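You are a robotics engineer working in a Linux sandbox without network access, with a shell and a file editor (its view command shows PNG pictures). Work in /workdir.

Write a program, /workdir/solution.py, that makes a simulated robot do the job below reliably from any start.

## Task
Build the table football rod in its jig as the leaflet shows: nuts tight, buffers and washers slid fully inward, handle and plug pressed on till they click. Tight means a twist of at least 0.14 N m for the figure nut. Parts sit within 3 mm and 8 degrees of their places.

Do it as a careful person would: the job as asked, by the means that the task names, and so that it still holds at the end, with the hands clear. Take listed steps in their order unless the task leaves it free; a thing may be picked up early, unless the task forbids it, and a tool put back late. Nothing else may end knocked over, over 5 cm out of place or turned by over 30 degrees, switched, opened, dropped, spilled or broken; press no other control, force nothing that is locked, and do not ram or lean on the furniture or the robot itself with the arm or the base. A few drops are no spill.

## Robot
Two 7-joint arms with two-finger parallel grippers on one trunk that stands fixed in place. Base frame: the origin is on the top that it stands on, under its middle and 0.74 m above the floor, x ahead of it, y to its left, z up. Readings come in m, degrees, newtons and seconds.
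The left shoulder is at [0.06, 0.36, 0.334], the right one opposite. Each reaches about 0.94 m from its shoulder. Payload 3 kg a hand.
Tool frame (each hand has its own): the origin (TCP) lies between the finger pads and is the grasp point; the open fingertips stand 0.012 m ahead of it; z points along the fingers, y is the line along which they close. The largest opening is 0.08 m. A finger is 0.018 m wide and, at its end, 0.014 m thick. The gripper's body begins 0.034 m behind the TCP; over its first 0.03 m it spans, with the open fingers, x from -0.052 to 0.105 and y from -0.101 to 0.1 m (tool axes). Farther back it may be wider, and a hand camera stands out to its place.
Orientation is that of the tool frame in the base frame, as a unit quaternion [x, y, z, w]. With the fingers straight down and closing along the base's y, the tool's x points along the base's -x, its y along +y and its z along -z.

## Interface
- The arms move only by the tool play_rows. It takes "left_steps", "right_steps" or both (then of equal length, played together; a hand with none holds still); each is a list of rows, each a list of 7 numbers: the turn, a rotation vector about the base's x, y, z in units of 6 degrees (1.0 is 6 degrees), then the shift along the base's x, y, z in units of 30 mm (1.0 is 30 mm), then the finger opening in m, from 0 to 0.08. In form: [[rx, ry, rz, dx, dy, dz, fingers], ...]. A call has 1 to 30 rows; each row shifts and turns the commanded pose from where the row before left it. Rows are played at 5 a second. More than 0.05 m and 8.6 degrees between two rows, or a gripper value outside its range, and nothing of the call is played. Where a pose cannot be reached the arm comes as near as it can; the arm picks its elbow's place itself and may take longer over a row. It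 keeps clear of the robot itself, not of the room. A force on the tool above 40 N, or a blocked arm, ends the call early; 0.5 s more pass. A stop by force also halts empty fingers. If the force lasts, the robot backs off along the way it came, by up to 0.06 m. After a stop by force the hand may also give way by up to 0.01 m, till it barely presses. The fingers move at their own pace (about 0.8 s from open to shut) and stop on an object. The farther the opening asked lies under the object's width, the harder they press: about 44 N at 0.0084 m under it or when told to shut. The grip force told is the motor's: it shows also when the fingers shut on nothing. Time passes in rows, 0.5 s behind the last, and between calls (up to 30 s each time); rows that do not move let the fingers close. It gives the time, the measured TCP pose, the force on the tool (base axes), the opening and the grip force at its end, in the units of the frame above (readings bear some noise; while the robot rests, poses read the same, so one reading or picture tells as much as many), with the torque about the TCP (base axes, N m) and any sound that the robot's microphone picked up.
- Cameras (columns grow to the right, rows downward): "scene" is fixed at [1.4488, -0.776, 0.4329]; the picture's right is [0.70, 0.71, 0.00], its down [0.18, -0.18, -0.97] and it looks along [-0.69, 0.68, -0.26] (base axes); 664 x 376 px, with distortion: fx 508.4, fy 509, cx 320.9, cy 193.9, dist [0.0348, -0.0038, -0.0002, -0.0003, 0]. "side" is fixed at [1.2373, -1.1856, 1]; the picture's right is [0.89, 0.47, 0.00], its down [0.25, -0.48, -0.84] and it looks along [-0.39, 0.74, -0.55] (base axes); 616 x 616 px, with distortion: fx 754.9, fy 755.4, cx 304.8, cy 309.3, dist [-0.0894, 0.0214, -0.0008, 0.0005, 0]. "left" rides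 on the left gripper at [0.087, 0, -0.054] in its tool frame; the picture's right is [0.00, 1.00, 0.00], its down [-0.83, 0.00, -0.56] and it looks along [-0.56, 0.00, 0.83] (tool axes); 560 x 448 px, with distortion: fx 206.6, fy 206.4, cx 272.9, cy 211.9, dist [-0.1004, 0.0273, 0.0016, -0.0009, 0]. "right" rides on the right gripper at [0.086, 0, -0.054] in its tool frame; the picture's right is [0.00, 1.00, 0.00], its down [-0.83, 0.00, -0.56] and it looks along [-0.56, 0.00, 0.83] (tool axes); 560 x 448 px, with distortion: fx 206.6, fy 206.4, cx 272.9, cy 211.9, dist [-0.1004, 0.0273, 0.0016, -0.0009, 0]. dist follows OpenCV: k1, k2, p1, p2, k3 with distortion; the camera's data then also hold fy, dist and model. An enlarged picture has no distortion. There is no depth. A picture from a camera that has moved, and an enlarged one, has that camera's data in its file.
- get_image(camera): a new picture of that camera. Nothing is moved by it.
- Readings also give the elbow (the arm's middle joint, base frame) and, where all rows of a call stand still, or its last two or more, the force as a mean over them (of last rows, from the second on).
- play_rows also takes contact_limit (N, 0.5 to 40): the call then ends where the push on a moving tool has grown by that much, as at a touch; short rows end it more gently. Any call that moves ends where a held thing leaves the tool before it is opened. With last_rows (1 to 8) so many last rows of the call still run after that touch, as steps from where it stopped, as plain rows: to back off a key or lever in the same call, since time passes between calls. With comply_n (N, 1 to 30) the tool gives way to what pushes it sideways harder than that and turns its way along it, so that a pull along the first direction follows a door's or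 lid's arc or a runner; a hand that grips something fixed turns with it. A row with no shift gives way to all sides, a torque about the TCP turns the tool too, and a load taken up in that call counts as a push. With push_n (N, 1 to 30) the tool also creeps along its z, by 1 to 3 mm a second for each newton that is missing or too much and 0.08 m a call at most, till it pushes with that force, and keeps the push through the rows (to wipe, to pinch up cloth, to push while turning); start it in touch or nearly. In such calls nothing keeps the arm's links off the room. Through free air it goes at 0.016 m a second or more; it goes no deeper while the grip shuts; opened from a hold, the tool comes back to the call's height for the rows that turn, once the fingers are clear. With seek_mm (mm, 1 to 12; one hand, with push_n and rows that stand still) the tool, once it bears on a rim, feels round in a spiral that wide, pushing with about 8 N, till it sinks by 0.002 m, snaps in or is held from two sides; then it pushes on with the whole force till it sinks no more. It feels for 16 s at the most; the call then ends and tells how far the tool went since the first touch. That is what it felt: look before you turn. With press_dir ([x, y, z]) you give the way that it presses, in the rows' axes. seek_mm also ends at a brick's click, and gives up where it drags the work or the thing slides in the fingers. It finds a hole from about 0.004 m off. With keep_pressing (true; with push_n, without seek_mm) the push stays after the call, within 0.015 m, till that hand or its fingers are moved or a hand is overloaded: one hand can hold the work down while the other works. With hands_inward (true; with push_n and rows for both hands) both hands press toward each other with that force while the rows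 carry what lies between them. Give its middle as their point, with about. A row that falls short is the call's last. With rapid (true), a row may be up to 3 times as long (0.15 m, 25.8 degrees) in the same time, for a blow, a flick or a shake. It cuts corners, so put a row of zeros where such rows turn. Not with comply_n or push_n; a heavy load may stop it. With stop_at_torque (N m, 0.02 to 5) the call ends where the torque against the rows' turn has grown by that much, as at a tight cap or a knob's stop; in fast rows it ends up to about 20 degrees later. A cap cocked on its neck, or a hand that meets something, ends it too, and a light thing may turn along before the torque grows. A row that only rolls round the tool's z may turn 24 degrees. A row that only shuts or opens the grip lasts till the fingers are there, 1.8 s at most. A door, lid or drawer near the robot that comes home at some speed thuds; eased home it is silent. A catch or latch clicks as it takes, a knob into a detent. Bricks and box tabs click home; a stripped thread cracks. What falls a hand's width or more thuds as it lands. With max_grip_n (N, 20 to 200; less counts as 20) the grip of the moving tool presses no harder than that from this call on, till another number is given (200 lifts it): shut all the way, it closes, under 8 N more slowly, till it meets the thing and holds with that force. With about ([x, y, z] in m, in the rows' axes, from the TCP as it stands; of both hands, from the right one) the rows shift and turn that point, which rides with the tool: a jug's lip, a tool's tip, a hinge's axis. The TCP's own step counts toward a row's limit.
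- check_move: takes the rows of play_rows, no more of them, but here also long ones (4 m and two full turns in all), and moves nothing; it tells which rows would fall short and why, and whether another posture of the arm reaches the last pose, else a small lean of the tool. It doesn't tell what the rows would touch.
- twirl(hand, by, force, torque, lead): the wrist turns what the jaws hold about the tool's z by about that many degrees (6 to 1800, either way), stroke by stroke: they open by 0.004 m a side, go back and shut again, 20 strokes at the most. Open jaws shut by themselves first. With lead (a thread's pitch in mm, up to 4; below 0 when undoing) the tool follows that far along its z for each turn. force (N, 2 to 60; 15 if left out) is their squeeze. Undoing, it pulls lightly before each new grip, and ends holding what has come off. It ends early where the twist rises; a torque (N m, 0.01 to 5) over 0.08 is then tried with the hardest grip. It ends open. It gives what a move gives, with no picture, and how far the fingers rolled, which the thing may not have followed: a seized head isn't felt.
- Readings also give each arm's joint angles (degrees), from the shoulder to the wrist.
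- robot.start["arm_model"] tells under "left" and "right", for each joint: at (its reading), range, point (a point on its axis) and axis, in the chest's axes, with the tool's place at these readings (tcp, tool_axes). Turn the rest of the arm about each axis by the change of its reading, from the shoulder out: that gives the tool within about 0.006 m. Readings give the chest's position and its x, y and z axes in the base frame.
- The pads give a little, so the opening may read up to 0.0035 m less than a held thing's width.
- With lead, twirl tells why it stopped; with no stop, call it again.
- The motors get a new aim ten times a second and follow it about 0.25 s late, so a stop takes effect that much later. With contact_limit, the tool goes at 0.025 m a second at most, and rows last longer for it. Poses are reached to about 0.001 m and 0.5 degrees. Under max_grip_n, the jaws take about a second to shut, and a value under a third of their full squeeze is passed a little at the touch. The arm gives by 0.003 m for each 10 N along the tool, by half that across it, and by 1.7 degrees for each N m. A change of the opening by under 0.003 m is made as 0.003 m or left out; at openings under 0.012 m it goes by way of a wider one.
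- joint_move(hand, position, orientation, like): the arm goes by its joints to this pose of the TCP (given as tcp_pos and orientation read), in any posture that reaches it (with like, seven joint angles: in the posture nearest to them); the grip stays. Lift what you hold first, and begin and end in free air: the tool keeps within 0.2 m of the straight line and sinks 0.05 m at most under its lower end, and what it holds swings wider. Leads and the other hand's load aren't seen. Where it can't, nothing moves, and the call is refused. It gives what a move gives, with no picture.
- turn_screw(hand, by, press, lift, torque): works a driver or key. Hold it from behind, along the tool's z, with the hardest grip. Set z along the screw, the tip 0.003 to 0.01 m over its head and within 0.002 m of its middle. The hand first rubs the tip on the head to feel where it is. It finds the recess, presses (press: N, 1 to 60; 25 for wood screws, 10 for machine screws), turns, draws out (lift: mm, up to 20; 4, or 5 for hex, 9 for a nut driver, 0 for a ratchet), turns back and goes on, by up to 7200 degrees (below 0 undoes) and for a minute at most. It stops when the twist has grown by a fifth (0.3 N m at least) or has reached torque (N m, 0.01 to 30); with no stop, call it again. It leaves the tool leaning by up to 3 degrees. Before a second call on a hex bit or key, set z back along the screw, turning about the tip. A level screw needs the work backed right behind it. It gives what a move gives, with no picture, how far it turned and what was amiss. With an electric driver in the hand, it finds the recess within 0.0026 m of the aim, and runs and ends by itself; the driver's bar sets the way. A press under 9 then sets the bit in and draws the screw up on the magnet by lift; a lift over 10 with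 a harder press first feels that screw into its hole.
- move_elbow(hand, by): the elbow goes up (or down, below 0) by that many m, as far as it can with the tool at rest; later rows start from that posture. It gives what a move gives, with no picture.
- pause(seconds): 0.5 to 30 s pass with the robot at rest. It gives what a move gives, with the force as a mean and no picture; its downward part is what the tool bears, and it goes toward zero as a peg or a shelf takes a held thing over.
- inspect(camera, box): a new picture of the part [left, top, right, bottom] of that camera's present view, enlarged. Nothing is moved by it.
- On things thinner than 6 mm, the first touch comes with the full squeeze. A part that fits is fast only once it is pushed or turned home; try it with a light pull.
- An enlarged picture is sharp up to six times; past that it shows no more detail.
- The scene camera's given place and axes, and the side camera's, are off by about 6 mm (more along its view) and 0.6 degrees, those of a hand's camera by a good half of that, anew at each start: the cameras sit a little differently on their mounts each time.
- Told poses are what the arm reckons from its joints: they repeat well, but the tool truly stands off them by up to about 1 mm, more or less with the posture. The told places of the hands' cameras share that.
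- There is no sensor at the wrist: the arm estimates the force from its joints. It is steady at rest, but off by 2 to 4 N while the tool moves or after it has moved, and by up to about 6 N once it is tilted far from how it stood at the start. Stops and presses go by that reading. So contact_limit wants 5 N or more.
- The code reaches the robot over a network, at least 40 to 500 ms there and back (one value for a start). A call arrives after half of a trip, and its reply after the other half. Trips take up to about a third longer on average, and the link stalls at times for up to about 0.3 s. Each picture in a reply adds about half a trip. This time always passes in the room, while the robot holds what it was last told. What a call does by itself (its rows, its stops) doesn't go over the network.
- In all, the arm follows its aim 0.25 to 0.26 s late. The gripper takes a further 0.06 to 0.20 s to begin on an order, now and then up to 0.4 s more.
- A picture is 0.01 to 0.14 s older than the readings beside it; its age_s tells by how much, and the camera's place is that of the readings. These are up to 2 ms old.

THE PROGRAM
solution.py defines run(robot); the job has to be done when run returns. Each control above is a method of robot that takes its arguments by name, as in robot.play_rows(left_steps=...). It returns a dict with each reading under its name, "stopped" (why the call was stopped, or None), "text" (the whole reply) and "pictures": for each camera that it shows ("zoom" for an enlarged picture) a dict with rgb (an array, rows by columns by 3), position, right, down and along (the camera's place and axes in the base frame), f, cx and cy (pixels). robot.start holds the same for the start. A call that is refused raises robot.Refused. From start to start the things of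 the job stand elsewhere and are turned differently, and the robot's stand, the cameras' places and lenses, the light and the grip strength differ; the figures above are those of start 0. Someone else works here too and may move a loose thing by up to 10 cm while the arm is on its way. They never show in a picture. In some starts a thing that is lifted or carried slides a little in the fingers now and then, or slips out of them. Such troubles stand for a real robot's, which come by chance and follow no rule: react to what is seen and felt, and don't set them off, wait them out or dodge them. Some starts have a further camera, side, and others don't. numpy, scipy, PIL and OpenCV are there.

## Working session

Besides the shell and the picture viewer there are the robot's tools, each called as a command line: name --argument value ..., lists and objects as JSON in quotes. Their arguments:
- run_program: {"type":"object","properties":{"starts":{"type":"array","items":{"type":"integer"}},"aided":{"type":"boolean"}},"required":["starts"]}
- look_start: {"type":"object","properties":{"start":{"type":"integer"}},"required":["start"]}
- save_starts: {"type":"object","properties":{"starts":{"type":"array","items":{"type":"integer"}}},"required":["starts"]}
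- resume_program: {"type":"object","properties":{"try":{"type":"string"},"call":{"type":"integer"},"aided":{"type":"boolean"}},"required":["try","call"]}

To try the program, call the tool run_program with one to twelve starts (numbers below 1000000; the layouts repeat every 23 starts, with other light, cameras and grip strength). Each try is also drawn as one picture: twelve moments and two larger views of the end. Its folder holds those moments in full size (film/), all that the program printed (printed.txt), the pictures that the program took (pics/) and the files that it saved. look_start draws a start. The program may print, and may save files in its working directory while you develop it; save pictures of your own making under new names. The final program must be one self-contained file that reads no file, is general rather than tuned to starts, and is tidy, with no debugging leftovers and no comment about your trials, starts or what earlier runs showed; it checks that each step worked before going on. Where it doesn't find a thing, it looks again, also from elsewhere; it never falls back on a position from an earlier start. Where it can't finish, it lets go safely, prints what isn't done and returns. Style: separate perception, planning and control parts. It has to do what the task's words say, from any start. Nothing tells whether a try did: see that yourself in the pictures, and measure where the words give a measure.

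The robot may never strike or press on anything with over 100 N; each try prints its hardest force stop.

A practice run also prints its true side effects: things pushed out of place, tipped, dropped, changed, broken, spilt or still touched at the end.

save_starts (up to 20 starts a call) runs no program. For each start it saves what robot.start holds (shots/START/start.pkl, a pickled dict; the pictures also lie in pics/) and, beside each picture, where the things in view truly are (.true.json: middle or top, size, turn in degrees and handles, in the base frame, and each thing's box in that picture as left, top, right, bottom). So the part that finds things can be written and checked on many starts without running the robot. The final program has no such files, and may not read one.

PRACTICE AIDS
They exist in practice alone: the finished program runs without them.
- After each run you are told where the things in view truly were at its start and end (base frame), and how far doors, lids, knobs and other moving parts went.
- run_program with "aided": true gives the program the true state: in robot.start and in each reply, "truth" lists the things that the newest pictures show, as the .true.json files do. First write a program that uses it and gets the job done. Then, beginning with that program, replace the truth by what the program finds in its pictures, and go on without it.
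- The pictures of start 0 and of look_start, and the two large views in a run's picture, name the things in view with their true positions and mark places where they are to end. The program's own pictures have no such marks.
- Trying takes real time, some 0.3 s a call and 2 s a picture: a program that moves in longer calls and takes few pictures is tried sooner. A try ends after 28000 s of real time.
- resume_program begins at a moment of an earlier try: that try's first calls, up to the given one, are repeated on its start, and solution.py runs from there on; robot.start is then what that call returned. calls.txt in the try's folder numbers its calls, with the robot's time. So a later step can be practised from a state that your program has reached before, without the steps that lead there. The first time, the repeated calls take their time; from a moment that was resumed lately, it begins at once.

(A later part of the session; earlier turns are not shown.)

```bash
cd /workdir && cat src/c_planning.py
```

```text
# ============================================================================
# Planning
# ============================================================================

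@dataclass
class Grip:
    """A way to hold a part that is so wide, and perhaps soft, with jaws that open by the squeeze less.

    The tool comes down the part's z at one of the yaws, till that point of the part lies so deep
    ahead of the TCP. The slant then turns it about its own x and y through the point, and one of
    the spins about the part's axes. To lay the part down, the hand may lean by the tipping angle.
    """
    point: tuple
    depth: float
    width: float
    yaws: tuple = (0, 180)
    squeeze: float = 10 * MM
    soft: bool = False
    slant: tuple = (0, 0)
    spins: tuple = ((0, 0),)
    tipping: float = 30

    @property
    def slack(self):
        """By how much the part may be wider between jaws that close on it askew."""
        return 14 * MM * abs(np.sin(np.radians(self.slant[0])))

    def tools(self, pose):
        return [pose @ shift(*np.multiply(self.point, MM)) @ turn(*spin) @ turn(z=yaw) @ FINGERS_DOWN
                @ turn(*self.slant) @ shift(z=-self.depth * MM) for spin in self.spins for yaw in self.yaws]

    def reaches(self, tool, pose):
        """Whether the point lies between the pads."""
        x, _, z = apply(inverse(tool) @ pose, np.multiply(self.point, MM))
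        return abs(x) < FINGER_EDGE and z < 11.3 * MM


GRIPS = {BACK: Grip((1, 0, -7), 7.5, 30 * MM),
         FRONT: Grip((17.5, 0, 6), 7.8, 30 * MM),
         NUT: Grip((0, 0, 5), 9.5, 21 * MM, ALL_ROUND),
         BUFFER: Grip((0, 0, 0), 5, 27 * MM, ACROSS, squeeze=2.7 * MM, soft=True),
         WASHER: Grip((0, 0, 0), 5, 27 * MM, ACROSS),
         HANDLE: Grip((0, 0, 0), 4, 32 * MM, ACROSS),
         PLUG: Grip((0, 10.5, 0), 5, 27 * MM, ACROSS),
         ROD: Grip((0, 0, 0), 3, 14 * MM, ACROSS)}
# A front that lies upside down is taken by its feet and swung over its head.
TURN_OVER = Grip((68, 0, 3.7), 8, 24 * MM, spins=((0, 138),), tipping=70)
# A nut that lies upside down is first stood on its rim, with a grip that is swung by this angle.
ONTO_RIM = -134
BY_STUD = Grip((0, 0, 17), 0, 5 * MM, ALL_ROUND)
# Places along a figure half, with its width and thickness there.
FIGURE_SECTIONS = ((1, 30, 14), (17.5, 30, 14), (-14, 30, 14), (-31, 18, 10), (47, 14, 5.5), (70, 24, 7.4))
MOST_LEAN, MOST_STRAIN = 50, 145
LEVEL_WAYS = [origin(turn(z=angle) @ shift(1)) for angle in range(0, 360, 20)]


def righting_grips(kind, swings):
    """Slanted grips across a short round part that does not lie the way it is fitted."""
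    point, spins = ((0, 0, 5), (0,)) if kind is NUT else ((0, 6 if kind is PLUG else 0, 0), ALL_ROUND)
    return [replace(GRIPS[kind], point=point, depth=3.5, slant=(0, swing), spins=[(0, spin) for spin in spins])
            for swing in swings]


def half_grips(kind):
    """Grips across a figure half at each of its sections, from each of its four sides; the straightest first."""
    grips = []
    for (x, width, thick), roll in itertools.product(FIGURE_SECTIONS, (0, 90, -90, 180)):
        across, high = (thick, width) if roll % 180 else (width, thick)
        point = (x, 0, np.sign(kind.core[2]) * thick / 2) + apply(turn(x=roll), (0, 0, max(high / 2 - 4, 0)))
        if abs(x) > 10 or not roll % 180:
            grips.append(Grip(point, 3, across * MM, spins=((roll, 0),)))
    grips += [BY_STUD] * (kind is BACK)
    return [replace(grip, slant=(askew, swing))
            for swing in (0, 22, -22) for askew in (0, 10, -10, 22, -22) for grip in grips]


def fitting_grips(kind):
    """The camera stays on the outer side of the handle and the plug. A ring also goes on with the hand leaning out."""
    if kind in (HANDLE, PLUG):
        return [replace(GRIPS[kind], yaws=(-90,))]
    return [GRIPS[kind], *(righting_grips(kind, (-22, -42)) if kind in (BUFFER, WASHER) else ())]


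def shifting_grips(kind):
    """Grips that are good enough to lay a part elsewhere."""
    if kind in HALVES:
        return [TURN_OVER] * (kind is FRONT) + half_grips(kind)
    if kind is HANDLE:
        grips = [replace(GRIPS[kind], point=(0, y, 0)) for y in (0, -20, 20, -40, 40)]
    else:
        grips = [GRIPS[kind], *righting_grips(kind, (-22, -42, 22, 42, 60))]
    if kind is NUT:
        grips += [replace(GRIPS[kind], point=(0, 0, 7.5), yaws=range(0, 360, 15))]
        grips += righting_grips(kind, (-60, ONTO_RIM, 90, -90, 180))
    if kind in (BUFFER, WASHER, PLUG):
        by_faces = replace(GRIPS[kind], depth=1, width=np.ptp(kind.points[:, 1]), yaws=(0, 180))
        grips += [replace(by_faces, point=(x, kind.middle[1] / MM, 4)) for x in (0, 7, -7, 12, -12)]
        grips += [replace(GRIPS[kind], point=(0, GRIPS[kind].point[1] + y, 0)) for y in (6, -6)]
    return grips + [replace(grip, slant=(roll, 0)) for grip in grips for roll in (6, -6) if not any(grip.slant)]


def footprint(part, by=(0, 0, 0)):
    return Chart.drawn([points + by for points in part.outlines])


class Relief:
    """How high things stand over each cell of the chart."""

    def __init__(self, ground, parts):
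        self.heights = ground.copy()
        for points in (points for part in parts for points in part.outlines):
            inside = Chart.drawn([points]) > 0
            self.heights[inside] = np.maximum(self.heights[inside], points[:, 2].max())

    def widened(self, cells):
        """The relief with everything in it that many cells wider."""
        relief = copy.copy(self)
        relief.heights = grown(self.heights, cells)
        return relief

    def lift_needed(self, tool, gap):
        """How much higher the hand has to stay at this pose to touch nothing."""
        points = apply(tool, hand_points(gap))
        return max(0.0, (self.heights[Chart.cells_of(points)] - points[:, 2]).max())


class Bench:
    """What is known of the bench: the jig, the parts fitted in it, the loose parts and their stands."""

    def __init__(self, jig):
        self.jig = jig
        self.mat = jig[2, 3] - NEST_ABOVE_MAT
        self.plate = Part(PLATE, jig)
        self.nests = [Part(NEST, jig @ shift(y=k * NEST_PITCH)) for k in (-1, 0, 1)]
        self.fitted, self.loose, self.fallen = [], [], {}
        self.on_mat, self.wood, self.rests, self.clutter = np.zeros((4, *Chart.CELLS), bool)

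    @property
    def clear_height(self):
        """At this height of the TCP a hand and its load pass over everything."""
        return self.jig[2, 3] + 70 * MM

    def seat(self, k):
        """Where the halves of figure k belong, counted from the right."""
        return self.nests[k].pose @ SEAT_IN_NEST

    def outward(self, side, distance):
        """The pose on the fitted rod's axis that far from its middle hole, with y toward that side's end."""
        return self.seat(1) @ turn(z=90 - 90 * side) @ shift(y=distance)

    def ring_seat(self, kind, side):
        """A buffer stops at the outer nest, a washer at the buffer."""
        inner = 2 * HALF_LENGTHS[BUFFER] if kind is WASHER else 0
        return self.outward(side, NEST_PITCH + RING_STOP + inner + HALF_LENGTHS[kind])

    def ring_on(self, kind, side):
        """The ring of that kind that has been put on from that side, or None."""
        return next((part for part in self.fitted if part.kind is kind and side * part.pose[1, 3] > 0), None)

    def all_of(self, *kinds):
        return [part for part in self.loose if part.kind in kinds]

    def lacks(self, kind):
        return sum(part.kind is kind for part in self.known) < COUNTS[kind]

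    @property
    def known(self):
        return self.loose + self.fitted

    def add_found(self, part):
        """Notes a part, if there is one and it is new. One that has stayed on the rod counts as put on."""
        if part and not any(map(part.is_at, self.known)):
            x, _, z = apply(inverse(self.seat(1)), part.middle)
            (self.fitted if part.kind in ROUND and np.hypot(x, z) < 4 * MM else self.loose).append(part)

    def level_under(self, part):
        """The height of the mat, or of the plate where the part is over that."""
        return self.mat + PLATE_THICKNESS * Chart.drawn(self.plate.outlines)[Chart.cells_of(part.middle)]

    def lies_on_something(self, part):
        return part.middle[2] > self.mat + 15 * MM

    def neighbours(self, part):
        """The other loose parts that lie within a finger's room of it."""
        room = grown(footprint(part), 14) > 0
        return [other for other in self.loose
                if other is not part and other.kind is not ROD and room[footprint(other) > 0].any()]

    def note_ground(self, chart, y):
        """Takes the mat, the wooden stands and whatever else is no part from the chart's strip about that y."""
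        strip = chart.seen & (np.abs(Chart.CORNER[1] + np.arange(Chart.CELLS[1]) * Chart.CELL - y) < 0.26)
        fringes = grown(np.uint8(chart.colours["red"] + chart.colours["brass"] > 0.3), 2) > 0
        self.wood[strip] = ((chart.colours["wood"] > 0.5) & ~fringes)[strip]
        parts = grown(Chart.drawn([chart.shadow(points) for part in self.loose for points in part.outlines]), 4) > 0
        self.clutter[strip] = ((chart.colours["other"] > 0.5) & ~parts)[strip]
        self.on_mat |= chart.on_mat > 0
        for rod in self.all_of(ROD):
            self.rests |= grown(Chart.drawn(rod.outlines), 12) > 0

    def relief(self, without=(), coming=()):
        ground = self.mat + np.where(self.wood, np.where(self.rests, 31 * MM, 6 * MM), 0)
        ground[:Chart.cells_of(origin(self.jig) - (LEAFLET_BEHIND_JIG, 0, 0))[0]] = LEAFLET_HEIGHT
        parts = [self.plate, *self.nests, *self.known, *coming]
        return Relief(ground, [part for part in parts if part not in without])

    def relief_with_figures(self, without):
        """The relief as it will be when the rod and the figures lie in the jig."""
        halves = [Part(kind, self.seat(k)) for kind in (BACK, FRONT) for k in range(3)]
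        return self.relief([*without, *self.all_of(ROD)], [*halves, Part(ROD, self.seat(1) @ BAND_FROM_MIDDLE_HOLE)])

    def bare_mat(self, *reliefs):
        return self.on_mat & np.all([relief.heights < self.mat + MM for relief in reliefs], axis=0)

    @property
    def rods(self):
        return [part for part in self.known if part.kind is ROD]

    def sliding_room(self, part):
        """Where the part can slide on what it lies on; it passes under the rod."""
        lower = self.relief([part, *self.rods]).heights < apply(part.pose, part.kind.points)[:, 2].min() + 2 * MM
        return self.on_mat & lower | (grown(footprint(part), 1) > 0)


def viewpoint(mount, target, yaw, angle, distance, lean=(0, 0)):
    """The tool pose from which the camera sees the target at that angle to the fingers."""
    local = origin(mount) + distance * np.array([-np.sin(np.radians(angle)), 0, np.cos(np.radians(angle))])
    return shift(*target) @ turn(z=yaw) @ FINGERS_DOWN @ turn(*lean) @ shift(*-local)


def calibration_poses(arm, nest):
    """Views of a nest that differ enough in yaw and lean to tell the camera's mount."""
    views = [(80, 20, 0, 0.16), (80, 45, -20, 0.2), (0, 15, 0, 0.16), (0, 45, 0, 0.2), (0, 45, 25, 0.16),
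             (0, 10, -25, 0.16), (-90, 45, 0, 0.2), (-90, 20, 0, 0.16)]
    return [viewpoint(arm.mount, origin(nest), yaw * arm.side, angle, distance, (0, lean))
            for yaw, angle, lean, distance in views]


def survey_pose(arm, x, y):
    """The camera looks down on the whole depth of the mat from over this spot."""
    return viewpoint(arm.mount, (x, y, 0), 0, 17, 0.34, (0, 17))


def camera_over(arm, yaw, target, height):
    """The upright tool pose at that yaw and height from which the camera looks almost straight down on the target."""
    return tool_down((*target[:2], height), yaw) @ shift(-0.88 * arm.mount[0, 3])


def wrist_strain(arm, *tools):
    """How far the tool poses may turn the wrist from the middle of its range; endless where they are out of reach."""
    return max(abs(arm.wrist_turn(tool)) + lean(tool) if arm.reaches(tool) else np.inf for tool in tools)


def in_turn(bench, parts, side):
    """The parts in the order to fetch them: first any that lie on something, then from that side inward."""
    return sorted(parts, key=lambda part: (not bench.lies_on_something(part), -side * part.middle[1]))


def ways_in(relief, arm, grips, pose, later=None):
    """Each (grip, tool pose, opening) with which the hand fits in by a part, the best first.

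    later is the pose that the part is to get, for which the wrist must have room too.
    """
    def strain(tool):
        return wrist_strain(arm, tool, tool if later is None else later @ inverse(pose) @ tool)

    for grip in grips:
        tools = [tool for tool in grip.tools(pose)
                 if lean(tool) < MOST_LEAN and strain(tool) < MOST_STRAIN and not arm.has_tried(tool)]
        ways = [(relief.lift_needed(tool, opening), tool, opening)
                for tool in sorted(tools, key=lambda tool: strain(tool) + 3 * lean(tool))
                for opening in grip.width + grip.slack + np.array([14, 10, 6, 22]) * MM]
        for lift, tool, opening in sorted(ways, key=lambda way: round(way[0] / (2 * MM))):
            if grip.reaches(raised(tool, lift), pose):
                yield grip, raised(tool, lift), opening


def way_out(bench, part, tool, gap):
    """The shift that draws a gripped part out from under the rod, so that it can be lifted; or None."""
    above = [points for rod in bench.rods if rod.pose[2, 3] > part.middle[2] for points in rod.outlines]
    under = grown(Chart.drawn(above), 3) > 0
    if not under[footprint(part) > 0].any():
        return np.zeros(3)
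    relief, room = bench.relief([part]), bench.sliding_room(part)
    ways = LEVEL_WAYS
    for distance in np.arange(1, 16) * 5 * MM:
        ways = [way for way in ways if room[footprint(part, distance * way) > 0].all()
                and relief.lift_needed(moved(tool, distance * way), gap) < MM]
        for way in ways:
            if not under[footprint(part, distance * way) > 0].any():
                return distance * way
    return None


def way_to_take(bench, arm, part, grips, later=None):
    """The best way in by a loose part from which there is a way out, with that; or None."""
    for grip, tool, opening in ways_in(bench.relief(), arm, grips, part.pose, later):
        out = way_out(bench, part, tool, grip.width)
        if out is not None:
            return grip, tool, opening, out
    return None


def rolls(part, by):
    """Whether the part lies on its rim so that this shift would set it rolling."""
    axis = part.pose[:3, 2 if part.kind is NUT else 1]
    return part.kind in (NUT, *ROUND) and abs(axis[2]) < 0.5 and abs(axis @ by) < 0.85 * length(by)


def way_to_drag(bench, arm, part):
    """The wide open tool's pose with one fingertip on top of a part, and a shift into more room; or None."""
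    relief, room, points = bench.relief([part]), bench.sliding_room(part), part.outlines[0]
    top = points[points[:, 2] > points[:, 2].max() - MM].mean(axis=0)
    clearance = np.minimum(cv2.distanceTransform(np.uint8(relief.heights < top[2]), cv2.DIST_L2, 3), 35)
    over_edge = grown(np.uint8(relief.heights < points[:, 2].min() - 4 * MM), 2)
    ends = [(Chart.cells_of(top + by), by) for distance in (30, 20, 12) for by in distance * MM * np.array(LEVEL_WAYS)]
    ends.sort(key=lambda end: (rolls(part, end[1]), over_edge[end[0]], -clearance[end[0]]))
    tools = [tool_down(top + (FINGERTIP + MM) * UP, yaw) @ shift(y=finger * (aside * MM - WIDE_OPEN / 2))
             for aside in (-7, -2, 3, 7) for yaw in range(0, 360, 15) for finger in (1, -1)]
    tools = [tool for tool in tools if wrist_strain(arm, tool) < MOST_STRAIN and not arm.has_tried(tool)]
    for path in (np.linspace(0, by, 7) for _, by in ends):
        if all(room[footprint(part, by) > 0].all() for by in path):
            for tool in tools:
                if not any(relief.lift_needed(moved(tool, by), WIDE_OPEN - MM) for by in path):
                    return tool, path[-1]
    return None


def release_pose(load, place):
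    """The tool pose that lays the load at that place. What the hand cannot lean, the part tips by itself."""
    tool, points = place @ inverse(load.pose), load.kind.points
    share = max(0, 1 - load.grip.tipping / max(lean(tool), 1))
    excess = turn(*share * rotation_vector(tool_down((0, 0, 0), tool_yaw(tool)) @ inverse(tool)))
    pivot = apply(place, points[np.argmin(apply(excess @ place, points)[:, 2])])
    tool = shift(*pivot) @ excess @ shift(*-pivot) @ tool
    carried = np.vstack([apply(load.pose, points), hand_points(load.grip.width + 14 * MM)])
    return raised(tool, apply(place, points)[:, 2].min() - apply(tool, carried)[:, 2].min())


def drawn_back(tool):
    """The tool pose after the hand has drawn back from a part, the way it leans; that tips the part over."""
    return moved(tool, (*(-30 * MM * tool[:2, 2]), 3 * MM))


def next_lie(load):
    """How to lay down a load, and the grip to take it again: as it is fitted, unless that is too far a turn."""
    kind, lie, angle = load.kind, load.kind.lies[0][0], lean(load.pose)
    if kind in HALVES and angle > 100 + load.grip.tipping:
        return shift(z=HALF_THICKNESS) @ turn(x=180) @ lie, TURN_OVER
    if kind is NUT and angle > 150:
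        return NUT_FACE @ turn(x=180), *righting_grips(kind, (ONTO_RIM,))
    if kind is NUT and angle > 75:
        return kind.lies[1][0], *righting_grips(kind, (60,))
    return lie, fitting_grips(kind)[0]


def free_place(bench, arm):
    """The nearest pose on the mat at which the arm can lay down its load and take it again with ease, or None."""
    load, kind = arm.load, arm.load.kind
    lie, regrip = next_lie(load)
    now, later = bench.relief(), bench.relief_with_figures([])
    taboo, later = np.uint8(~bench.bare_mat(now, later) | bench.clutter), later.widened(5)

    def can_lay(tool):
        wrist_over_mat = bench.on_mat[Chart.cells_of(apply(tool, (0, 0, -0.25)))]
        lift = max(now.lift_needed(each, load.grip.width + 14 * MM) for each in (tool, drawn_back(tool)))
        return lift < MM and (lean(tool) < MOST_LEAN or wrist_over_mat)

    places = []
    for yaw in ALL_ROUND:
        pose = shift(z=bench.mat) @ turn(z=yaw) @ lie
        tool = release_pose(load, pose)
        if wrist_strain(arm, moved(tool, (*origin(load.taken)[:2], 0))) < MOST_STRAIN - 15:
            needed = grown(Chart.drawn(Part(kind, pose).outlines, 101), 12 if kind in ROUND else 6)
            for cell in np.argwhere(cv2.dilate(taboo, needed)[::4, ::4] == 0) * 4:
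                places.append([moved(each, [*(Chart.CORNER + cell * Chart.CELL), 0]) for each in (pose, tool)])
    for pose, tool in sorted(places, key=lambda place: length(origin(place[0]) - origin(load.taken))):
        if can_lay(tool) and any(ways_in(later, arm, [regrip], pose)):
            return pose
    return None


def search_pattern(way, step):
    """Offsets across the way of an insertion, nearest first. The first comes twice, as a touch may settle a part."""
    first = DOWN if abs(way[2]) < 0.7 else np.array([0.0, 1.0, 0.0])
    spots = [(0, 0), (0, 0), (1, 0), (-1, 0), (0, 1), (0, -1), (1, 1), (1, -1), (-1, 1), (-1, -1), (2, 0), (-2, 0)]
    return [step * (a * first + b * np.cross(way, first)) for a, b in spots]
```

```bash
cd /workdir && wc -l runs/063_start1003/calls.txt && head -5 runs/063_start1003/calls.txt | cut -c1-250 && tail -120 runs/063_start1003/calls.txt | cut -c1-170
```

```text
586 runs/063_start1003/calls.txt
1 2.2 s joint_move
2 4.6 s play_rows
3 6.6 s play_rows
4 6.7 s get_image
5 10.8 s play_rows
467 1105.0 s inspect
468 1110.1 s joint_move
469 1112.4 s play_rows
470 1115.4 s joint_move
471 1117.7 s play_rows
472 1117.8 s inspect
473 1121.8 s play_rows
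474 1121.9 s inspect
475 1134.2 s play_rows
476 1134.3 s inspect
477 1135.3 s play_rows
478 1138.6 s play_rows
479 1139.9 s play_rows
480 1142.5 s play_rows
481 1143.5 s play_rows
482 1145.8 s joint_move
483 1147.4 s play_rows
484 1147.5 s get_image
485 1147.6 s inspect
486 1147.8 s inspect
487 1148.3 s inspect
488 1148.6 s inspect
489 1148.9 s inspect
490 1151.2 s inspect
491 1153.3 s joint_move
492 1154.8 s play_rows
493 1156.8 s joint_move
494 1158.3 s play_rows
495 1158.4 s get_image
496 1158.5 s inspect
497 1158.8 s inspect
498 1163.7 s joint_move
499 1166.0 s play_rows
500 1169.0 s joint_move
501 1171.3 s play_rows
502 1171.4 s inspect
503 1175.2 s play_rows
504 1175.3 s inspect
505 1186.7 s play_rows
506 1186.7 s inspect
507 1193.4 s play_rows
508 1194.4 s play_rows
509 1194.5 s inspect
510 1195.6 s play_rows
511 1198.7 s play_rows
512 1200.0 s play_rows
513 1202.6 s play_rows
514 1203.7 s play_rows
515 1207.9 s joint_move
516 1209.5 s play_rows
517 1209.6 s get_image
518 1209.7 s inspect
519 1209.9 s inspect
520 1210.4 s inspect
521 1210.7 s inspect
522 1211.0 s inspect
523 1215.1 s joint_move
524 1216.7 s play_rows
525 1218.4 s joint_move
526 1220.0 s play_rows
527 1220.1 s get_image
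528 1220.2 s inspect
529 1220.5 s inspect
530 1224.6 s joint_move
531 1226.2 s play_rows
532 1229.2 s joint_move
533 1231.5 s play_rows
534 1231.6 s inspect
535 1235.6 s play_rows
536 1235.7 s inspect
537 1246.7 s play_rows
538 1246.8 s inspect
539 1247.8 s play_rows
540 1251.0 s play_rows
541 1252.4 s play_rows
542 1254.9 s play_rows
543 1255.9 s play_rows
544 1257.3 s joint_move
545 1258.9 s play_rows
546 1259.0 s get_image
547 1259.1 s inspect
548 1259.3 s inspect
549 1259.8 s inspect
550 1260.0 s inspect
551 1260.3 s inspect
552 1264.9 s joint_move
553 1267.2 s play_rows
554 1269.0 s joint_move
555 1270.6 s play_rows
556 1270.7 s get_image
557 1270.8 s inspect
558 1271.1 s inspect
559 1275.1 s joint_move
560 1276.7 s play_rows
561 1278.9 s joint_move
562 1280.5 s play_rows
563 1280.5 s inspect
564 1284.6 s play_rows
565 1284.6 s inspect
566 1295.4 s play_rows
567 1300.1 s play_rows
568 1301.1 s play_rows
569 1305.2 s play_rows
570 1308.2 s play_rows
571 1310.2 s play_rows
572 1310.3 s inspect
573 1314.1 s play_rows
574 1314.2 s inspect
575 1324.0 s play_rows
576 1324.1 s inspect
577 1325.2 s play_rows
578 1328.4 s play_rows
579 1329.8 s play_rows
580 1331.7 s play_rows
581 1333.5 s play_rows
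582 1334.9 s play_rows
583 1335.7 s play_rows
584 1336.6 s play_rows
585 1339.5 s joint_move
586 1341.1 s play_rows
```

```bash
cd /workdir && ls runs/063_start1003/pics | tail -130 | grep png | tr '\n' ' '; echo; cat dev/views.py | head -40; cat src/b_perception.py
```

```text
459_zoom.png 461_zoom.png 467_zoom.png 472_zoom.png 476_zoom.png 478_zoom.png 480_zoom.png 486_zoom.png 491_zoom.png 493_zoom.png 495_zoom.png 498_zoom.png 501_zoom.png 509_left.png 510_zoom.png 511_zoom.png 512_zoom.png 513_zoom.png 514_zoom.png 519_right.png 520_zoom.png 521_zoom.png 526_zoom.png 528_zoom.png 531_zoom.png 539_left.png 540_zoom.png 541_zoom.png 542_zoom.png 543_zoom.png 544_zoom.png 545_zoom.png 550_right.png 551_zoom.png 552_zoom.png 557_zoom.png 559_zoom.png 561_zoom.png 565_zoom.png 573_left.png 574_zoom.png 575_zoom.png 576_zoom.png 577_zoom.png 578_zoom.png 583_right.png 584_zoom.png 585_zoom.png 590_zoom.png 592_zoom.png 594_zoom.png 603_left.png 604_zoom.png 605_zoom.png 606_zoom.png 607_zoom.png 608_zoom.png 613_right.png 614_zoom.png 615_zoom.png 620_zoom.png 622_zoom.png 629_zoom.png 631_zoom.png 634_zoom.png 
# views.py run cols width names... : montage of saved views / fits into m.png
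import sys; sys.path.insert(0,'/workdir/dev')
from lib import *
R=sorted(glob.glob('/workdir/runs/'+sys.argv[1].replace('_','_start')+('' if '_' in sys.argv[1] else '*')))[0]; cols,w=int(sys.argv[2]),int(sys.argv[3]); h=w*4//5; ims=[]
for n in sys.argv[4:]:
    f=sorted(glob.glob(f'{R}/{n}*'))[0]
    im=load_view(f).rgb[:,:,::-1] if f.endswith('pkl') else cv2.imread(f)
    im=cv2.resize(im,(w,h),interpolation=cv2.INTER_AREA if im.shape[1]>w else cv2.INTER_CUBIC); cv2.putText(im,n,(4,h-6),0,.45,(0,255,255),1); ims.append(im)
ims+=[ims[0]*0]*(-len(ims)%cols)
cv2.imwrite('/workdir/m.png',np.vstack([np.hstack(ims[i:i+cols]) for i in range(0,len(ims),cols)]))


# ============================================================================
# Perception
# ============================================================================

# Each cue is higher on the thing that it names than on what lies around it.
CUES = {"red": lambda r, g, b: r - g,
        "wood": lambda r, g, b: r - b,
        "brass": lambda r, g, b: (r + g) / 2 - b,
        "dark": lambda r, g, b: -(r + g + b) / 3,
        "white": lambda r, g, b: 150 * np.log(r / g) + 45 * np.log(np.minimum(g, 100)),
        "hole": lambda r, g, b: -r}


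class View:
    """A picture of a hand camera, with the tool's pose and the camera's mount."""

    def __init__(self, picture, tool, mount, gap):
        self.rgb = picture["rgb"]
        self.focal = np.array([picture["f"], picture.get("fy", picture["f"])])
        self.middle = np.array([picture["cx"], picture["cy"]])
        self.dist = np.array(picture.get("dist", np.zeros(5)), float)
        self.tool, self.mount, self.gap = tool, mount, gap
        self._cues = {}
        self.covers = [self.silhouette(apply(tool, piece.points)) for piece in hand_shape(gap)]

    @property
    def camera(self):
        return self.tool @ self.mount

    @property
    def size(self):
        return np.array(self.rgb.shape[1::-1])

    def pixels(self, local):
        """Pixels of points given in the camera's frame."""
        depth = np.maximum(local[:, 2], 0.005)
        x, y = np.clip(local[:, 0] / depth, -3, 3), np.clip(local[:, 1] / depth, -3, 3)
        k1, k2, p1, p2, k3 = self.dist
        r2 = x * x + y * y
        radial = 1 + r2 * (k1 + r2 * (k2 + r2 * k3))
        bent = np.c_[x * radial + 2 * p1 * x * y + p2 * (r2 + 2 * x * x),
                     y * radial + p1 * (r2 + 2 * y * y) + 2 * p2 * x * y]
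        return bent * self.focal + self.middle

    def project(self, points):
        return self.pixels(apply(inverse(self.camera), points).reshape(-1, 3)).reshape(*points.shape[:-1], 2)

    def cue(self, name):
        if name not in self._cues:
            mixed = CUES[name](*cv2.split(self.rgb.astype(np.float32) + 8))
            self._cues[name] = cv2.GaussianBlur(mixed, (0, 0), 1.0)
        return self._cues[name]

    def silhouette(self, points):
        return hull(self.project(points))[1]

    def behind(self, parts):
        """The same view, in which these parts are known to hide what lies behind them, as the hand does."""
        view = copy.copy(self)
        view.covers = self.covers + [self.silhouette(points) for part in parts for points in part.outlines]
        return view


def sample(image, pixels):
    pixels = pixels.astype(np.float32)
    return cv2.remap(image, pixels[..., 0], pixels[..., 1], cv2.INTER_LINEAR, borderMode=cv2.BORDER_REPLICATE)


def hull(pixels):
    index = cv2.convexHull(pixels.astype(np.float32), returnPoints=False)[:, 0]
    return index, pixels[index]


def depth_inside(polygon, pixels):
    """How far pixels lie inside a convex polygon; negative outside."""
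    edges = np.roll(polygon, -1, axis=0) - polygon
    sizes = np.linalg.norm(edges, axis=1)
    real = sizes > 1e-6
    if not real.any():
        return np.full(len(pixels), -np.inf)
    outward = np.c_[edges[real, 1], -edges[real, 0]] / sizes[real, None]
    return -(pixels @ outward.T - (polygon[real] * outward).sum(axis=1)).max(axis=1)


def outline(view, shape, to_camera, spacing=4.0):
    """Points on the shape's visible outline, as (cue, points in its frame, outward normals)."""
    local = [apply(to_camera, piece.points) for piece in shape]
    hulls = [hull(view.pixels(points)) for points in local]
    found = []
    for piece, points, (index, polygon) in zip(shape, local, hulls):
        if piece.cue is None:
            continue
        if piece.normal is not None:
            sight = points.mean(axis=0)
            if (to_camera[:3, :3] @ piece.normal) @ sight > -0.2 * length(sight):
                continue
        edges = np.roll(polygon, -1, axis=0) - polygon
        sizes = np.linalg.norm(edges, axis=1)
        run = np.r_[0, np.cumsum(sizes)]
        along = np.arange(spacing / 2, run[-1], max(spacing, run[-1] / 1000))
        k = np.searchsorted(run, along, side="right") - 1
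        part = (along - run[k]) / sizes[k]
        pixels = polygon[k] + edges[k] * part[:, None]
        normals = np.c_[edges[k, 1], -edges[k, 0]] / sizes[k, None]
        seen = ((pixels > 4) & (pixels < view.size - 5)).all(axis=1)
        covers = view.covers + [h[1] for other, h in zip(shape, hulls)
                                if other is not piece and other.normal is None and piece.normal is None]
        for cover in covers:
            seen &= depth_inside(cover, pixels + 3 * normals) < -1.5
        a, b = index[k][seen], np.roll(index, -1)[k][seen]
        part = part[seen] * points[a, 2] / (part[seen] * points[a, 2] + (1 - part[seen]) * points[b, 2])
        if len(a):
            on_part = piece.points[a] + (piece.points[b] - piece.points[a]) * part[:, None]
            found.append((piece.cue, on_part, normals[seen]))
    return found


def find_edges(image, pixels, normals, reach):
    """Along each normal, the offset of the cue's steepest drop, and whether there is one."""
    steps = np.arange(-reach - 1, reach + 1.01, 0.5)
    profile = sample(image, pixels[:, None] + normals[:, None] * steps[:, None])
    drop, steps = (profile[:, :-4] - profile[:, 4:]) / 2, steps[2:-2]
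    rows = np.arange(len(pixels))
    best = np.clip(np.argmax(drop * (1 - 0.4 * (steps / reach) ** 2), axis=1), 1, len(steps) - 2)
    for _ in range(3):
        uphill = (drop[rows, best + 1] > drop[rows, best]).astype(int) - (drop[rows, best - 1] > drop[rows, best])
        best = np.clip(best + uphill, 1, len(steps) - 2)
    before, peak, after = drop[rows, best - 1], drop[rows, best], drop[rows, best + 1]
    offset = steps[best] + 0.25 * (before - after) / np.minimum(before - 2 * peak + after, -1e-6)
    return offset, (peak > 1.2) & (peak >= before) & (peak >= after)


def edge_matches(view, shape, to_camera, reach):
    """Outline points, their normals and the edges found for them; also how many were sought."""
    matches, sought = [(np.zeros((0, 3)), np.zeros((0, 2)), np.zeros((0, 2)))], 0
    for cue, points, normals in outline(view, shape, to_camera):
        pixels = view.pixels(apply(to_camera, points))
        offset, found = find_edges(view.cue(cue), pixels, normals, reach)
        matches.append((points[found], normals[found], (pixels + normals * offset[:, None])[found]))
        sought += len(points)
    return [np.concatenate(column) for column in zip(*matches)], sought


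def shifted_matches(view, shape, to_camera, radius):
    """Matches from sliding the whole outline over the picture to where it fits best."""
    groups = outline(view, shape, to_camera, spacing=8.0)
    if not groups:
        return np.zeros((0, 3)), np.zeros((0, 2)), np.zeros((0, 2))
    sight = to_camera[:3, :3] @ np.vstack([g[1] for g in groups]).mean(axis=0) + origin(to_camera)
    reach = min(radius * view.focal[0] / max(sight[2], 0.02), 140.0)
    stride = max(1.5, reach / 30)
    grid = np.arange(-reach, reach + stride, stride)
    slides = np.stack(np.meshgrid(grid, grid), axis=-1).reshape(-1, 2)
    score = -0.02 * sum(len(g[1]) for g in groups) * (slides ** 2).sum(axis=1) / reach ** 2
    for cue, points, normals in groups:
        pixels = view.pixels(apply(to_camera, points))[:, None] + slides
        across = (1.0 + stride) * normals[:, None]
        score += np.tanh((sample(view.cue(cue), pixels - across) - sample(view.cue(cue), pixels + across)) / 15).sum(0)
    points, normals = (np.vstack([g[k] for g in groups]) for k in (1, 2))
    return points, normals, view.pixels(apply(to_camera, points)) + slides[np.argmax(score)]


def align(views, shape, place, spread, search, reaches):
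    """Fits parameters so that the shape's outline lies on the edges in all views.

    place(x, k) gives the shape's pose in camera k; x is expected within spread of zero.
    Each view may stand a little off its told place, and edges may all show a little too far out or in.
    Returns x and, for each view, the share of the outline that met an edge.
    """
    count, wobbles = len(spread), len(views) > 1
    spread = np.r_[spread, [0.2 * MM] * 3 * len(views) * wobbles, 0.3]
    x = np.zeros(len(spread))

    def placed(x, k):
        return shift(*x[count + 3 * k:count + 3 * k + 3 * wobbles]) @ place(x, k)

    def misses(x, matches):
        return [((view.pixels(apply(placed(x, k), points)) - edges) * normals).sum(axis=1) + x[-1]
                for k, (view, (points, normals, edges)) in enumerate(zip(views, matches))]

    def improved(x, matches, scale, weight):
        for _ in range(2):
            miss = np.concatenate(misses(x, matches))
            slope = np.array([np.concatenate(misses(x + 1e-3 * step, matches)) - miss
                              for step in np.diag(spread)]).T * 1e3
            change = np.zeros(len(x))
            for _ in range(8):
                trust = weight / (1 + ((miss + slope @ change) / scale) ** 2)
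                change = -np.linalg.solve(slope.T @ (slope * trust[:, None]) + np.eye(len(x)),
                                          slope.T @ (trust * miss) + x / spread)
            x = x + change * spread
        return x

    if search:
        x = improved(x, [shifted_matches(view, shape, place(x, k), search) for k, view in enumerate(views)], 50, 0.02)
    for reach in reaches:
        matches, sought = zip(*(edge_matches(view, shape, placed(x, k), reach) for k, view in enumerate(views)))
        x = improved(x, matches, max(reach / 4, 0.7), 0.1)
    shares = [(np.abs(miss) < 1.5).sum() / max(total, 20) for miss, total in zip(misses(x, matches), sought)]
    return x[:count], shares


def fit_pose(views, shape, guess, spread, search=5 * MM, axes=np.eye(4), reaches=(12, 8, 5, 3, 3)):
    """The pose near the guess at which the shape matches the views, and the share of outline that matches.

    spread gives the guess's uncertainty along and about the axes, by default those of the base.
    """
    frame = moved(axes, origin(guess) - origin(axes))
    cameras, within = [inverse(view.camera) @ frame for view in views], inverse(frame) @ guess
    x, shares = align(views, shape, lambda x, k: cameras[k] @ twist(x) @ within, spread, search, reaches)
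    return frame @ twist(x) @ within, min(shares)


def held_pose(view, kind, held):
    """The pose in the tool frame of the part between the fingers, or None.

    It may have slid or swung. A pose in which little of the outline would show proves little.
    """
    shape = kind.shape
    if kind is BUFFER:
        closing = held[1, :3]
        squash = max(0.0, 1 - (view.gap + MM) / np.ptp(kind.points @ closing))
        shape = [Piece(kind.points - squash * np.outer(kind.points @ closing, closing), "dark")]

    def extent(pose):
        return sum(len(points) for _, points, _ in outline(view, shape, inverse(view.camera) @ pose))

    tries = [(0, 5 * MM, (1.5 * MM, 0.3 * MM, 0.7 * MM, 0.7, 2, 0.7), 0.0)]
    tries += [(swing, 14 * MM, (6 * MM, 0.3 * MM, 3 * MM, 1.5, 8, 1.5), 0.1)
              for swing in (0, -6, 6, -12, 12, -20, 20, -30, 30)]
    best, score, enough = None, 0.35, max(1, 0.7 * extent(view.tool @ held))
    for swing, search, spread, handicap in tries:
        pose, share = fit_pose([view], shape, view.tool @ turn(y=swing) @ held, spread, search, view.tool)
        share *= min(1, extent(pose) / enough)
        if share - handicap > score:
            best, score = inverse(view.tool) @ pose, share - handicap
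        if score > 0.8:
            break
    return best


def calibrate(views, nest):
    """The camera's true mount, and the nest's pose, from views of a nest at different wrist angles."""
    told = views[0].mount
    spread = [5 * MM] * 3 + [0.5] * 3 + [6 * MM] * 3 + [0.1, 0.1, 2.0]

    def place(x, k):
        return inverse(views[k].tool @ told @ twist(x[:6])) @ nest @ twist(x[6:12])

    x, shares = align(views, NEST.shape, place, spread, 16 * MM, (14, 10, 7, 5, 3, 3))
    return told @ twist(x[:6]), nest @ twist(x[6:12]), min(shares)


def ramp(values, low, high):
    return np.clip((values - low) / (high - low), 0, 1)


def narrower(image, cells):
    """The image without its patches that are wider than so many cells."""
    return cv2.morphologyEx(image, cv2.MORPH_TOPHAT, cv2.getStructuringElement(cv2.MORPH_ELLIPSE, (cells, cells)))


def grown(mask, cells):
    return cv2.dilate(mask, cv2.getStructuringElement(cv2.MORPH_ELLIPSE, (2 * cells + 1, 2 * cells + 1)))


class Chart:
    """A picture redrawn as a map of the bench, with its colours sorted by comparing them to the mat's."""

    CELL = 2 * MM
    CORNER = np.array([0.16, -0.64])
    CELLS = (320, 640)

    def __init__(self, view, mat, covers=(), plate=None):
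        """covers are outlines of known things, which are left out; on the plate dark and white tell nothing."""
        self.eye, self.mat, self.level = origin(view.camera), mat, mat + 12 * MM
        cells = np.indices(self.CELLS).reshape(2, -1).T
        points = np.c_[self.CORNER + cells * self.CELL, np.full(len(cells), self.level)]
        pixels = view.project(points)
        seen = ((pixels > 1) & (pixels < view.size - 2)).all(axis=1)
        seen &= np.linalg.norm((points - self.eye)[:, :2], axis=1) < 1.3 * (self.eye[2] - self.level)
        for cover in view.covers:
            seen[seen] = depth_inside(cover, pixels[seen]) < -3
        self.seen = seen.reshape(self.CELLS)
        self.colours = self.sorted_colours(sample(view.rgb, pixels.reshape(*self.CELLS, 2)).astype(np.float32) + 4)
        covered = grown(self.drawn([self.shadow(points) for points in covers]), 2)
        self.colours = {name: image * (1 - covered) for name, image in self.colours.items()}
        if plate is not None:
            for name in ("dark", "white", "other"):
                self.colours[name] *= 1 - grown(self.drawn([self.shadow(plate)]), 3)

    def shadow(self, points):
        """Where the points appear on the map."""
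        return self.eye + (points - self.eye) * (self.eye[2] - self.level) / (self.eye[2] - points[:, 2:])

    def sorted_colours(self, rgb):
        bright = rgb.mean(axis=2)
        redness, yellowness = np.log(rgb[..., 0] / rgb[..., 1]), np.log(rgb[..., 1] / rgb[..., 2])
        lit = self.seen & (bright > 0.65 * np.percentile(bright[self.seen], 75))
        greenest = lit & (redness < np.percentile(redness[lit], 40))
        redness, yellowness = redness - np.median(redness[greenest]), yellowness - np.median(yellowness[greenest])
        mat = (lit & (np.abs(redness) < 0.045) & (np.abs(yellowness) < 0.045)).astype(np.uint8)
        mat = cv2.morphologyEx(mat, cv2.MORPH_OPEN, np.ones((7, 7)))
        self.on_mat = cv2.fillConvexPoly(np.zeros_like(mat), cv2.convexHull(cv2.findNonZero(mat)), 1)
        weight = np.float32(mat + 1e-3 * lit + 1e-6)
        bright /= cv2.GaussianBlur(bright * weight, (0, 0), 12) / cv2.GaussianBlur(weight, (0, 0), 12)
        red = ramp(redness, 0.45, 0.7)
        brass = ramp(yellowness, 0.4, 0.6) * (1 - red)
        wood = ramp(redness, 0.17, 0.25) * ramp(yellowness, 0.1, 0.18) * (1 - red) * (1 - brass)
        grey = (1 - red) * (1 - brass) * (1 - wood)
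        other = np.maximum(ramp(np.hypot(redness, yellowness), 0.04, 0.08), ramp(np.abs(np.log(bright)), 0.35, 0.55))
        colours = {"red": red, "brass": brass, "wood": wood, "other": other,
                   "dark": narrower(grey * ramp(bright, 0.85, 0.5), 29),
                   "white": narrower(grey * ramp(bright, 0.95, 1.25) * ramp(redness, 0.03, 0.07), 17)}
        return {name: np.float32(image * grown(self.on_mat, 3) * self.seen) for name, image in colours.items()}

    @classmethod
    def cells_of(cls, points):
        cells = np.round((points[..., :2] - cls.CORNER) / cls.CELL).astype(int)
        return tuple(np.clip(cells, 0, np.array(cls.CELLS) - 1).T)

    @classmethod
    def drawn(cls, polygons, size=None):
        """The union of convex polygons, on the map's cells or on a patch of that many cells about the origin."""
        image = np.zeros(cls.CELLS if size is None else (size, size), np.uint8)
        corner = cls.CORNER if size is None else -(size // 2) * cls.CELL
        for points in polygons:
            cells = hull((points[:, :2] - corner) / cls.CELL)[1]
            cv2.fillConvexPoly(image, np.round(cells[:, ::-1] * 16).astype(np.int32), 1, shift=4)
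        return image

    def likeness(self, look, pose, colours):
        """For every cell, how well the look in that pose over it matches the colours: 1 at best."""
        outlines = [apply(pose, piece.points) for piece in look]
        size = 2 * int(np.abs(np.vstack(outlines)[:, :2]).max() / self.CELL) + 17
        body = self.drawn(outlines, size)
        around = grown(body, 6) - grown(body, 2)
        scores = []
        for cue in {piece.cue for piece in look}:
            inside = self.drawn([points for points, piece in zip(outlines, look) if piece.cue == cue], size)
            inside = inside if inside.sum() < 100 else cv2.erode(inside, np.ones((3, 3)))
            if cue == "mat":
                scores.append(1 - cv2.filter2D(colours["other"], -1, np.float32(inside / inside.sum())))
            else:
                scores.append(cv2.filter2D(colours[cue], -1, np.float32(inside / inside.sum() - around / around.sum())))
        return (np.mean(scores, axis=0) + np.min(scores, axis=0)) / 2

    def sightings(self, kinds, least=0.45):
        """The parts that seem to show, likeliest first. What an earlier kind explains is hidden from later ones."""
        colours, found = dict(self.colours), []
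        for kind in kinds:
            poses = [turn(z=yaw) @ lie for lie, repeat in kind.lies for yaw in np.arange(0, max(repeat, 1), 7.5)]
            best, which = np.zeros(self.CELLS, np.float32), np.zeros(self.CELLS, int)
            for k, pose in enumerate(poses):
                score = self.likeness(kind.look, pose, colours)
                which[score > best], best = k, np.maximum(best, score)
            while best.max() > least:
                cell = np.unravel_index(np.argmax(best), self.CELLS)
                pose = shift(*(self.CORNER + np.array(cell) * self.CELL), self.mat) @ poses[which[cell]]
                outlines = [apply(pose, piece.points) for piece in kind.look if piece.cue != "mat"]
                middle = (outlines[0][:, 2].min() + outlines[0][:, 2].max()) / 2
                parallax = (self.eye - origin(pose))[:2] * (middle - self.level) / (self.eye[2] - self.level)
                found.append(Part(kind, moved(pose, [*parallax, 0])))
                body = self.drawn(outlines + Part(kind, pose).outlines)
                if best[cell] > 0.7:
                    colours = {name: image * (1 - grown(body, 3)) for name, image in colours.items()}
                best[grown(body, 6) > 0] = 0
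        return found


def shows_stud(view, top_face):
    """Whether bright steel stands in the middle of a figure half's upper face, and not a dark hole."""
    green = view.rgb[..., 1].astype(np.float32)
    middle, around = (np.median(sample(green, view.project(apply(top_face, disc(radius, 0)))[None]))
                      for radius in (1.3, 7))
    return middle > around + 10


def groove_depth(view, handle):
    """How clearly the handle's two grooves show where they belong, toward its +y end."""
    along, around = np.meshgrid(np.arange(0, 48, 0.25), np.radians(np.arange(-25, 26, 5)))
    eye = apply(inverse(handle), origin(view.camera))
    around += np.arctan2(eye[0], eye[2])
    points = np.stack([16 * np.sin(around), along, 16 * np.cos(around)], axis=-1) * MM
    profile = sample(view.rgb.mean(axis=2, dtype=np.float32), view.project(apply(handle, points))).mean(axis=0)
    dips = median_filter(profile, 17, mode="nearest") - profile
    return sum(dips[np.abs(along[0] - groove) < 2.5].max() for groove in (10, 38))


def is_countersunk(view, face):
    """Whether the bore in a nut's face has the wider mouth that belongs at the bottom."""
    middles, rgb = slab((-1, 1), (-1, 1), 0, 0.2)[:, None], cv2.GaussianBlur(view.rgb, (0, 0), 1.0)
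    rings = (apply(face, middles + disc(radius, 0)) for radius in (3.5, 4.1, 4.7))
    inner, outer, beyond = (np.log(sample(rgb, view.project(ring)) + 20.0) for ring in rings)
    on_rim = (np.abs(inner - outer) - np.abs(outer - beyond) > 0.06).any(axis=2)
    return on_rim.mean(axis=1).max() > 0.72


def right_way_round(view, kind, pose):
    """A handle's or nut's outline is the same from both ends; the grooves or the bore tell which is which."""
    if kind is HANDLE:
        return max(pose, pose @ turn(z=180), key=lambda handle: groove_depth(view, handle))
    if kind is NUT:
        sight, overturned = origin(view.camera) - origin(pose), pose @ NUT_FACE @ turn(x=180)
        for facing, averted in ((pose, overturned), (overturned, pose)):
            if sight @ facing[:3, 2] > 0.4 * length(sight):
                return averted if is_countersunk(view, facing @ NUT_FACE) else facing
    return pose


def fit_lying(views, kind, guess, search=5 * MM):
    """Like fit_pose, for a part that may have slid and turned on what it lies on."""
    turns_unseen = any(repeat == 0 and abs(lie[2, :3] @ guess[2, :3]) > 0.95 for lie, repeat in kind.lies)
    rocking = 3.0 if kind is PLUG else 0.1
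    spread = 6 * MM, 6 * MM, 0.1 * MM, rocking, rocking, 0.1 if turns_unseen else 8.0
    return fit_pose(views, [*kind.shape, *kind.stand], guess, spread, search)


def lying_fits(views, seen, level, search):
    """The pose and share of each way in which a part can lie on that level, near where it was seen."""
    spot = at_height(shift(*origin(seen.pose)), level)
    return [fit_lying(views, seen.kind, spot @ turn(z=yaw) @ lie, search) for lie, repeat in seen.kind.lies
            for yaw in ([heading(seen.pose)] if seen.kind.is_long else range(0, max(repeat, 1), 30))]


def recognised(view, seen, level, least):
    """The part that a close-up shows lying where one was seen from afar or earlier, or None."""
    kind, fits = seen.kind, lying_fits([view], seen, level, 9 * MM)
    pose, share = max(fit_lying([view], kind, seen.pose), *fits, key=lambda fit: fit[1])
    if kind is FRONT and shows_stud(view, pose @ shift(z=HALF_THICKNESS)):
        kind = BACK
        pose, share = fit_lying([view], kind, pose @ shift(z=HALF_THICKNESS))
    return Part(kind, right_way_round(view, kind, pose)) if share > least else None


def attitudes(seen):
    """Rough ways in which a part may be turned. Of a long one the sighting tells the line along which it lies."""
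    along = bearing(seen.pose[:, 0])
    if seen.kind in HALVES:
        angles = (along, along + 180), (0, 22, -22), ALL_ROUND
    elif seen.kind.is_long:
        angles = (along,), (0,), (0, 22, -22)
    else:
        angles = ALL_ROUND, (0,), (0, 35, -35, 65, -65, 90, -90)
    return [turn(z=z) @ turn(y=y) @ turn(x=x) for z, y, x in itertools.product(*angles)]


def found_astray(views, seen, mat, known):
    """The part, other than the known ones, that close-ups from several sides show near a sighting; or None.

    It may lie on the mat or the plate, or be turned any way on top of other things.
    """
    kind, centred = seen.kind, shift(*-seen.kind.middle)
    shape = [Piece(piece.points - kind.middle, piece.cue, piece.normal) for piece in kind.shape]

    def fit(guess, **how):
        pose, share = fit_pose(views, shape, guess @ inverse(centred), [12 * MM] * 3 + [12.0] * 3, **how)
        return spun_toward(kind, pose, UP) @ centred, share

    def likeliest(fits):
        return sorted([(pose, share) for pose, share in fits if apply(pose, kind.points)[:, 2].min() > mat - 6 * MM
                       and not any(map(Part(kind, pose).is_at, known))], key=lambda each: -each[1])

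    rough = likeliest(fit(shift(*seen.middle[:2], mat + height * MM) @ attitude @ centred, search=35 * MM,
                          reaches=(24, 12, 6)) for height in (10, 32, 54) for attitude in attitudes(seen))
    free = likeliest(fit(pose, search=0) for pose, _ in rough[:8])
    plain = [fit_lying(views, kind, seen.pose)]
    for start, level in itertools.product([seen.pose, *(pose for pose, _ in free[:1])], (mat, mat + PLATE_THICKNESS)):
        plain += lying_fits(views, Part(kind, start), level, 30 * MM)
    fits = likeliest(free + [(pose, share + 0.1) for pose, share in plain if share > 0.5])
    if not fits or fits[0][1] < 0.5:
        return None
    pose = fits[0][0]
    for view in views:
        pose = right_way_round(view, kind, pose)
    return Part(kind, pose, studied=True)


def cross_hole(view, guess, reach=9):
    """The middle of the mouth of one of the rod's cross holes, or None if none shows within reach millimetres.

    The guess lies on the rod's axis, with y along the rod and z along the hole. Chrome mirrors
    the room in streaks along the rod, and the hole's rim is the one thing that cuts across them.
    """
    step, half = 0.1, 42
    x, y = np.meshgrid(*[np.arange(-reach - half * step, reach + half * step, step)] * 2)
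    points = apply(guess, np.stack([x, y, np.full_like(x, 6.8)], axis=-1) * MM)
    skin = cv2.GaussianBlur(sample(view.rgb, view.project(points)).astype(np.float32), (0, 0), 1.5)
    cuts = np.linalg.norm(np.gradient(skin, axis=0), axis=2)
    cuts /= cuts + 3
    u, v = np.meshgrid(*[np.arange(-half, half + 1) * step] * 2)
    radius = np.hypot(u, v) + 1e-9
    rim, beyond = (np.exp(-((radius - r) / 0.15) ** 2) * np.abs(v) / radius for r in (3.2, 3.9))
    score = cv2.filter2D(cuts, -1, np.float32(rim / rim.sum() - beyond / beyond.sum()))[half:-half, half:-half]
    best = tuple(np.array(np.unravel_index(np.argmax(score), score.shape)) + half)
    return points[best] if score.max() > 0.2 else None
```

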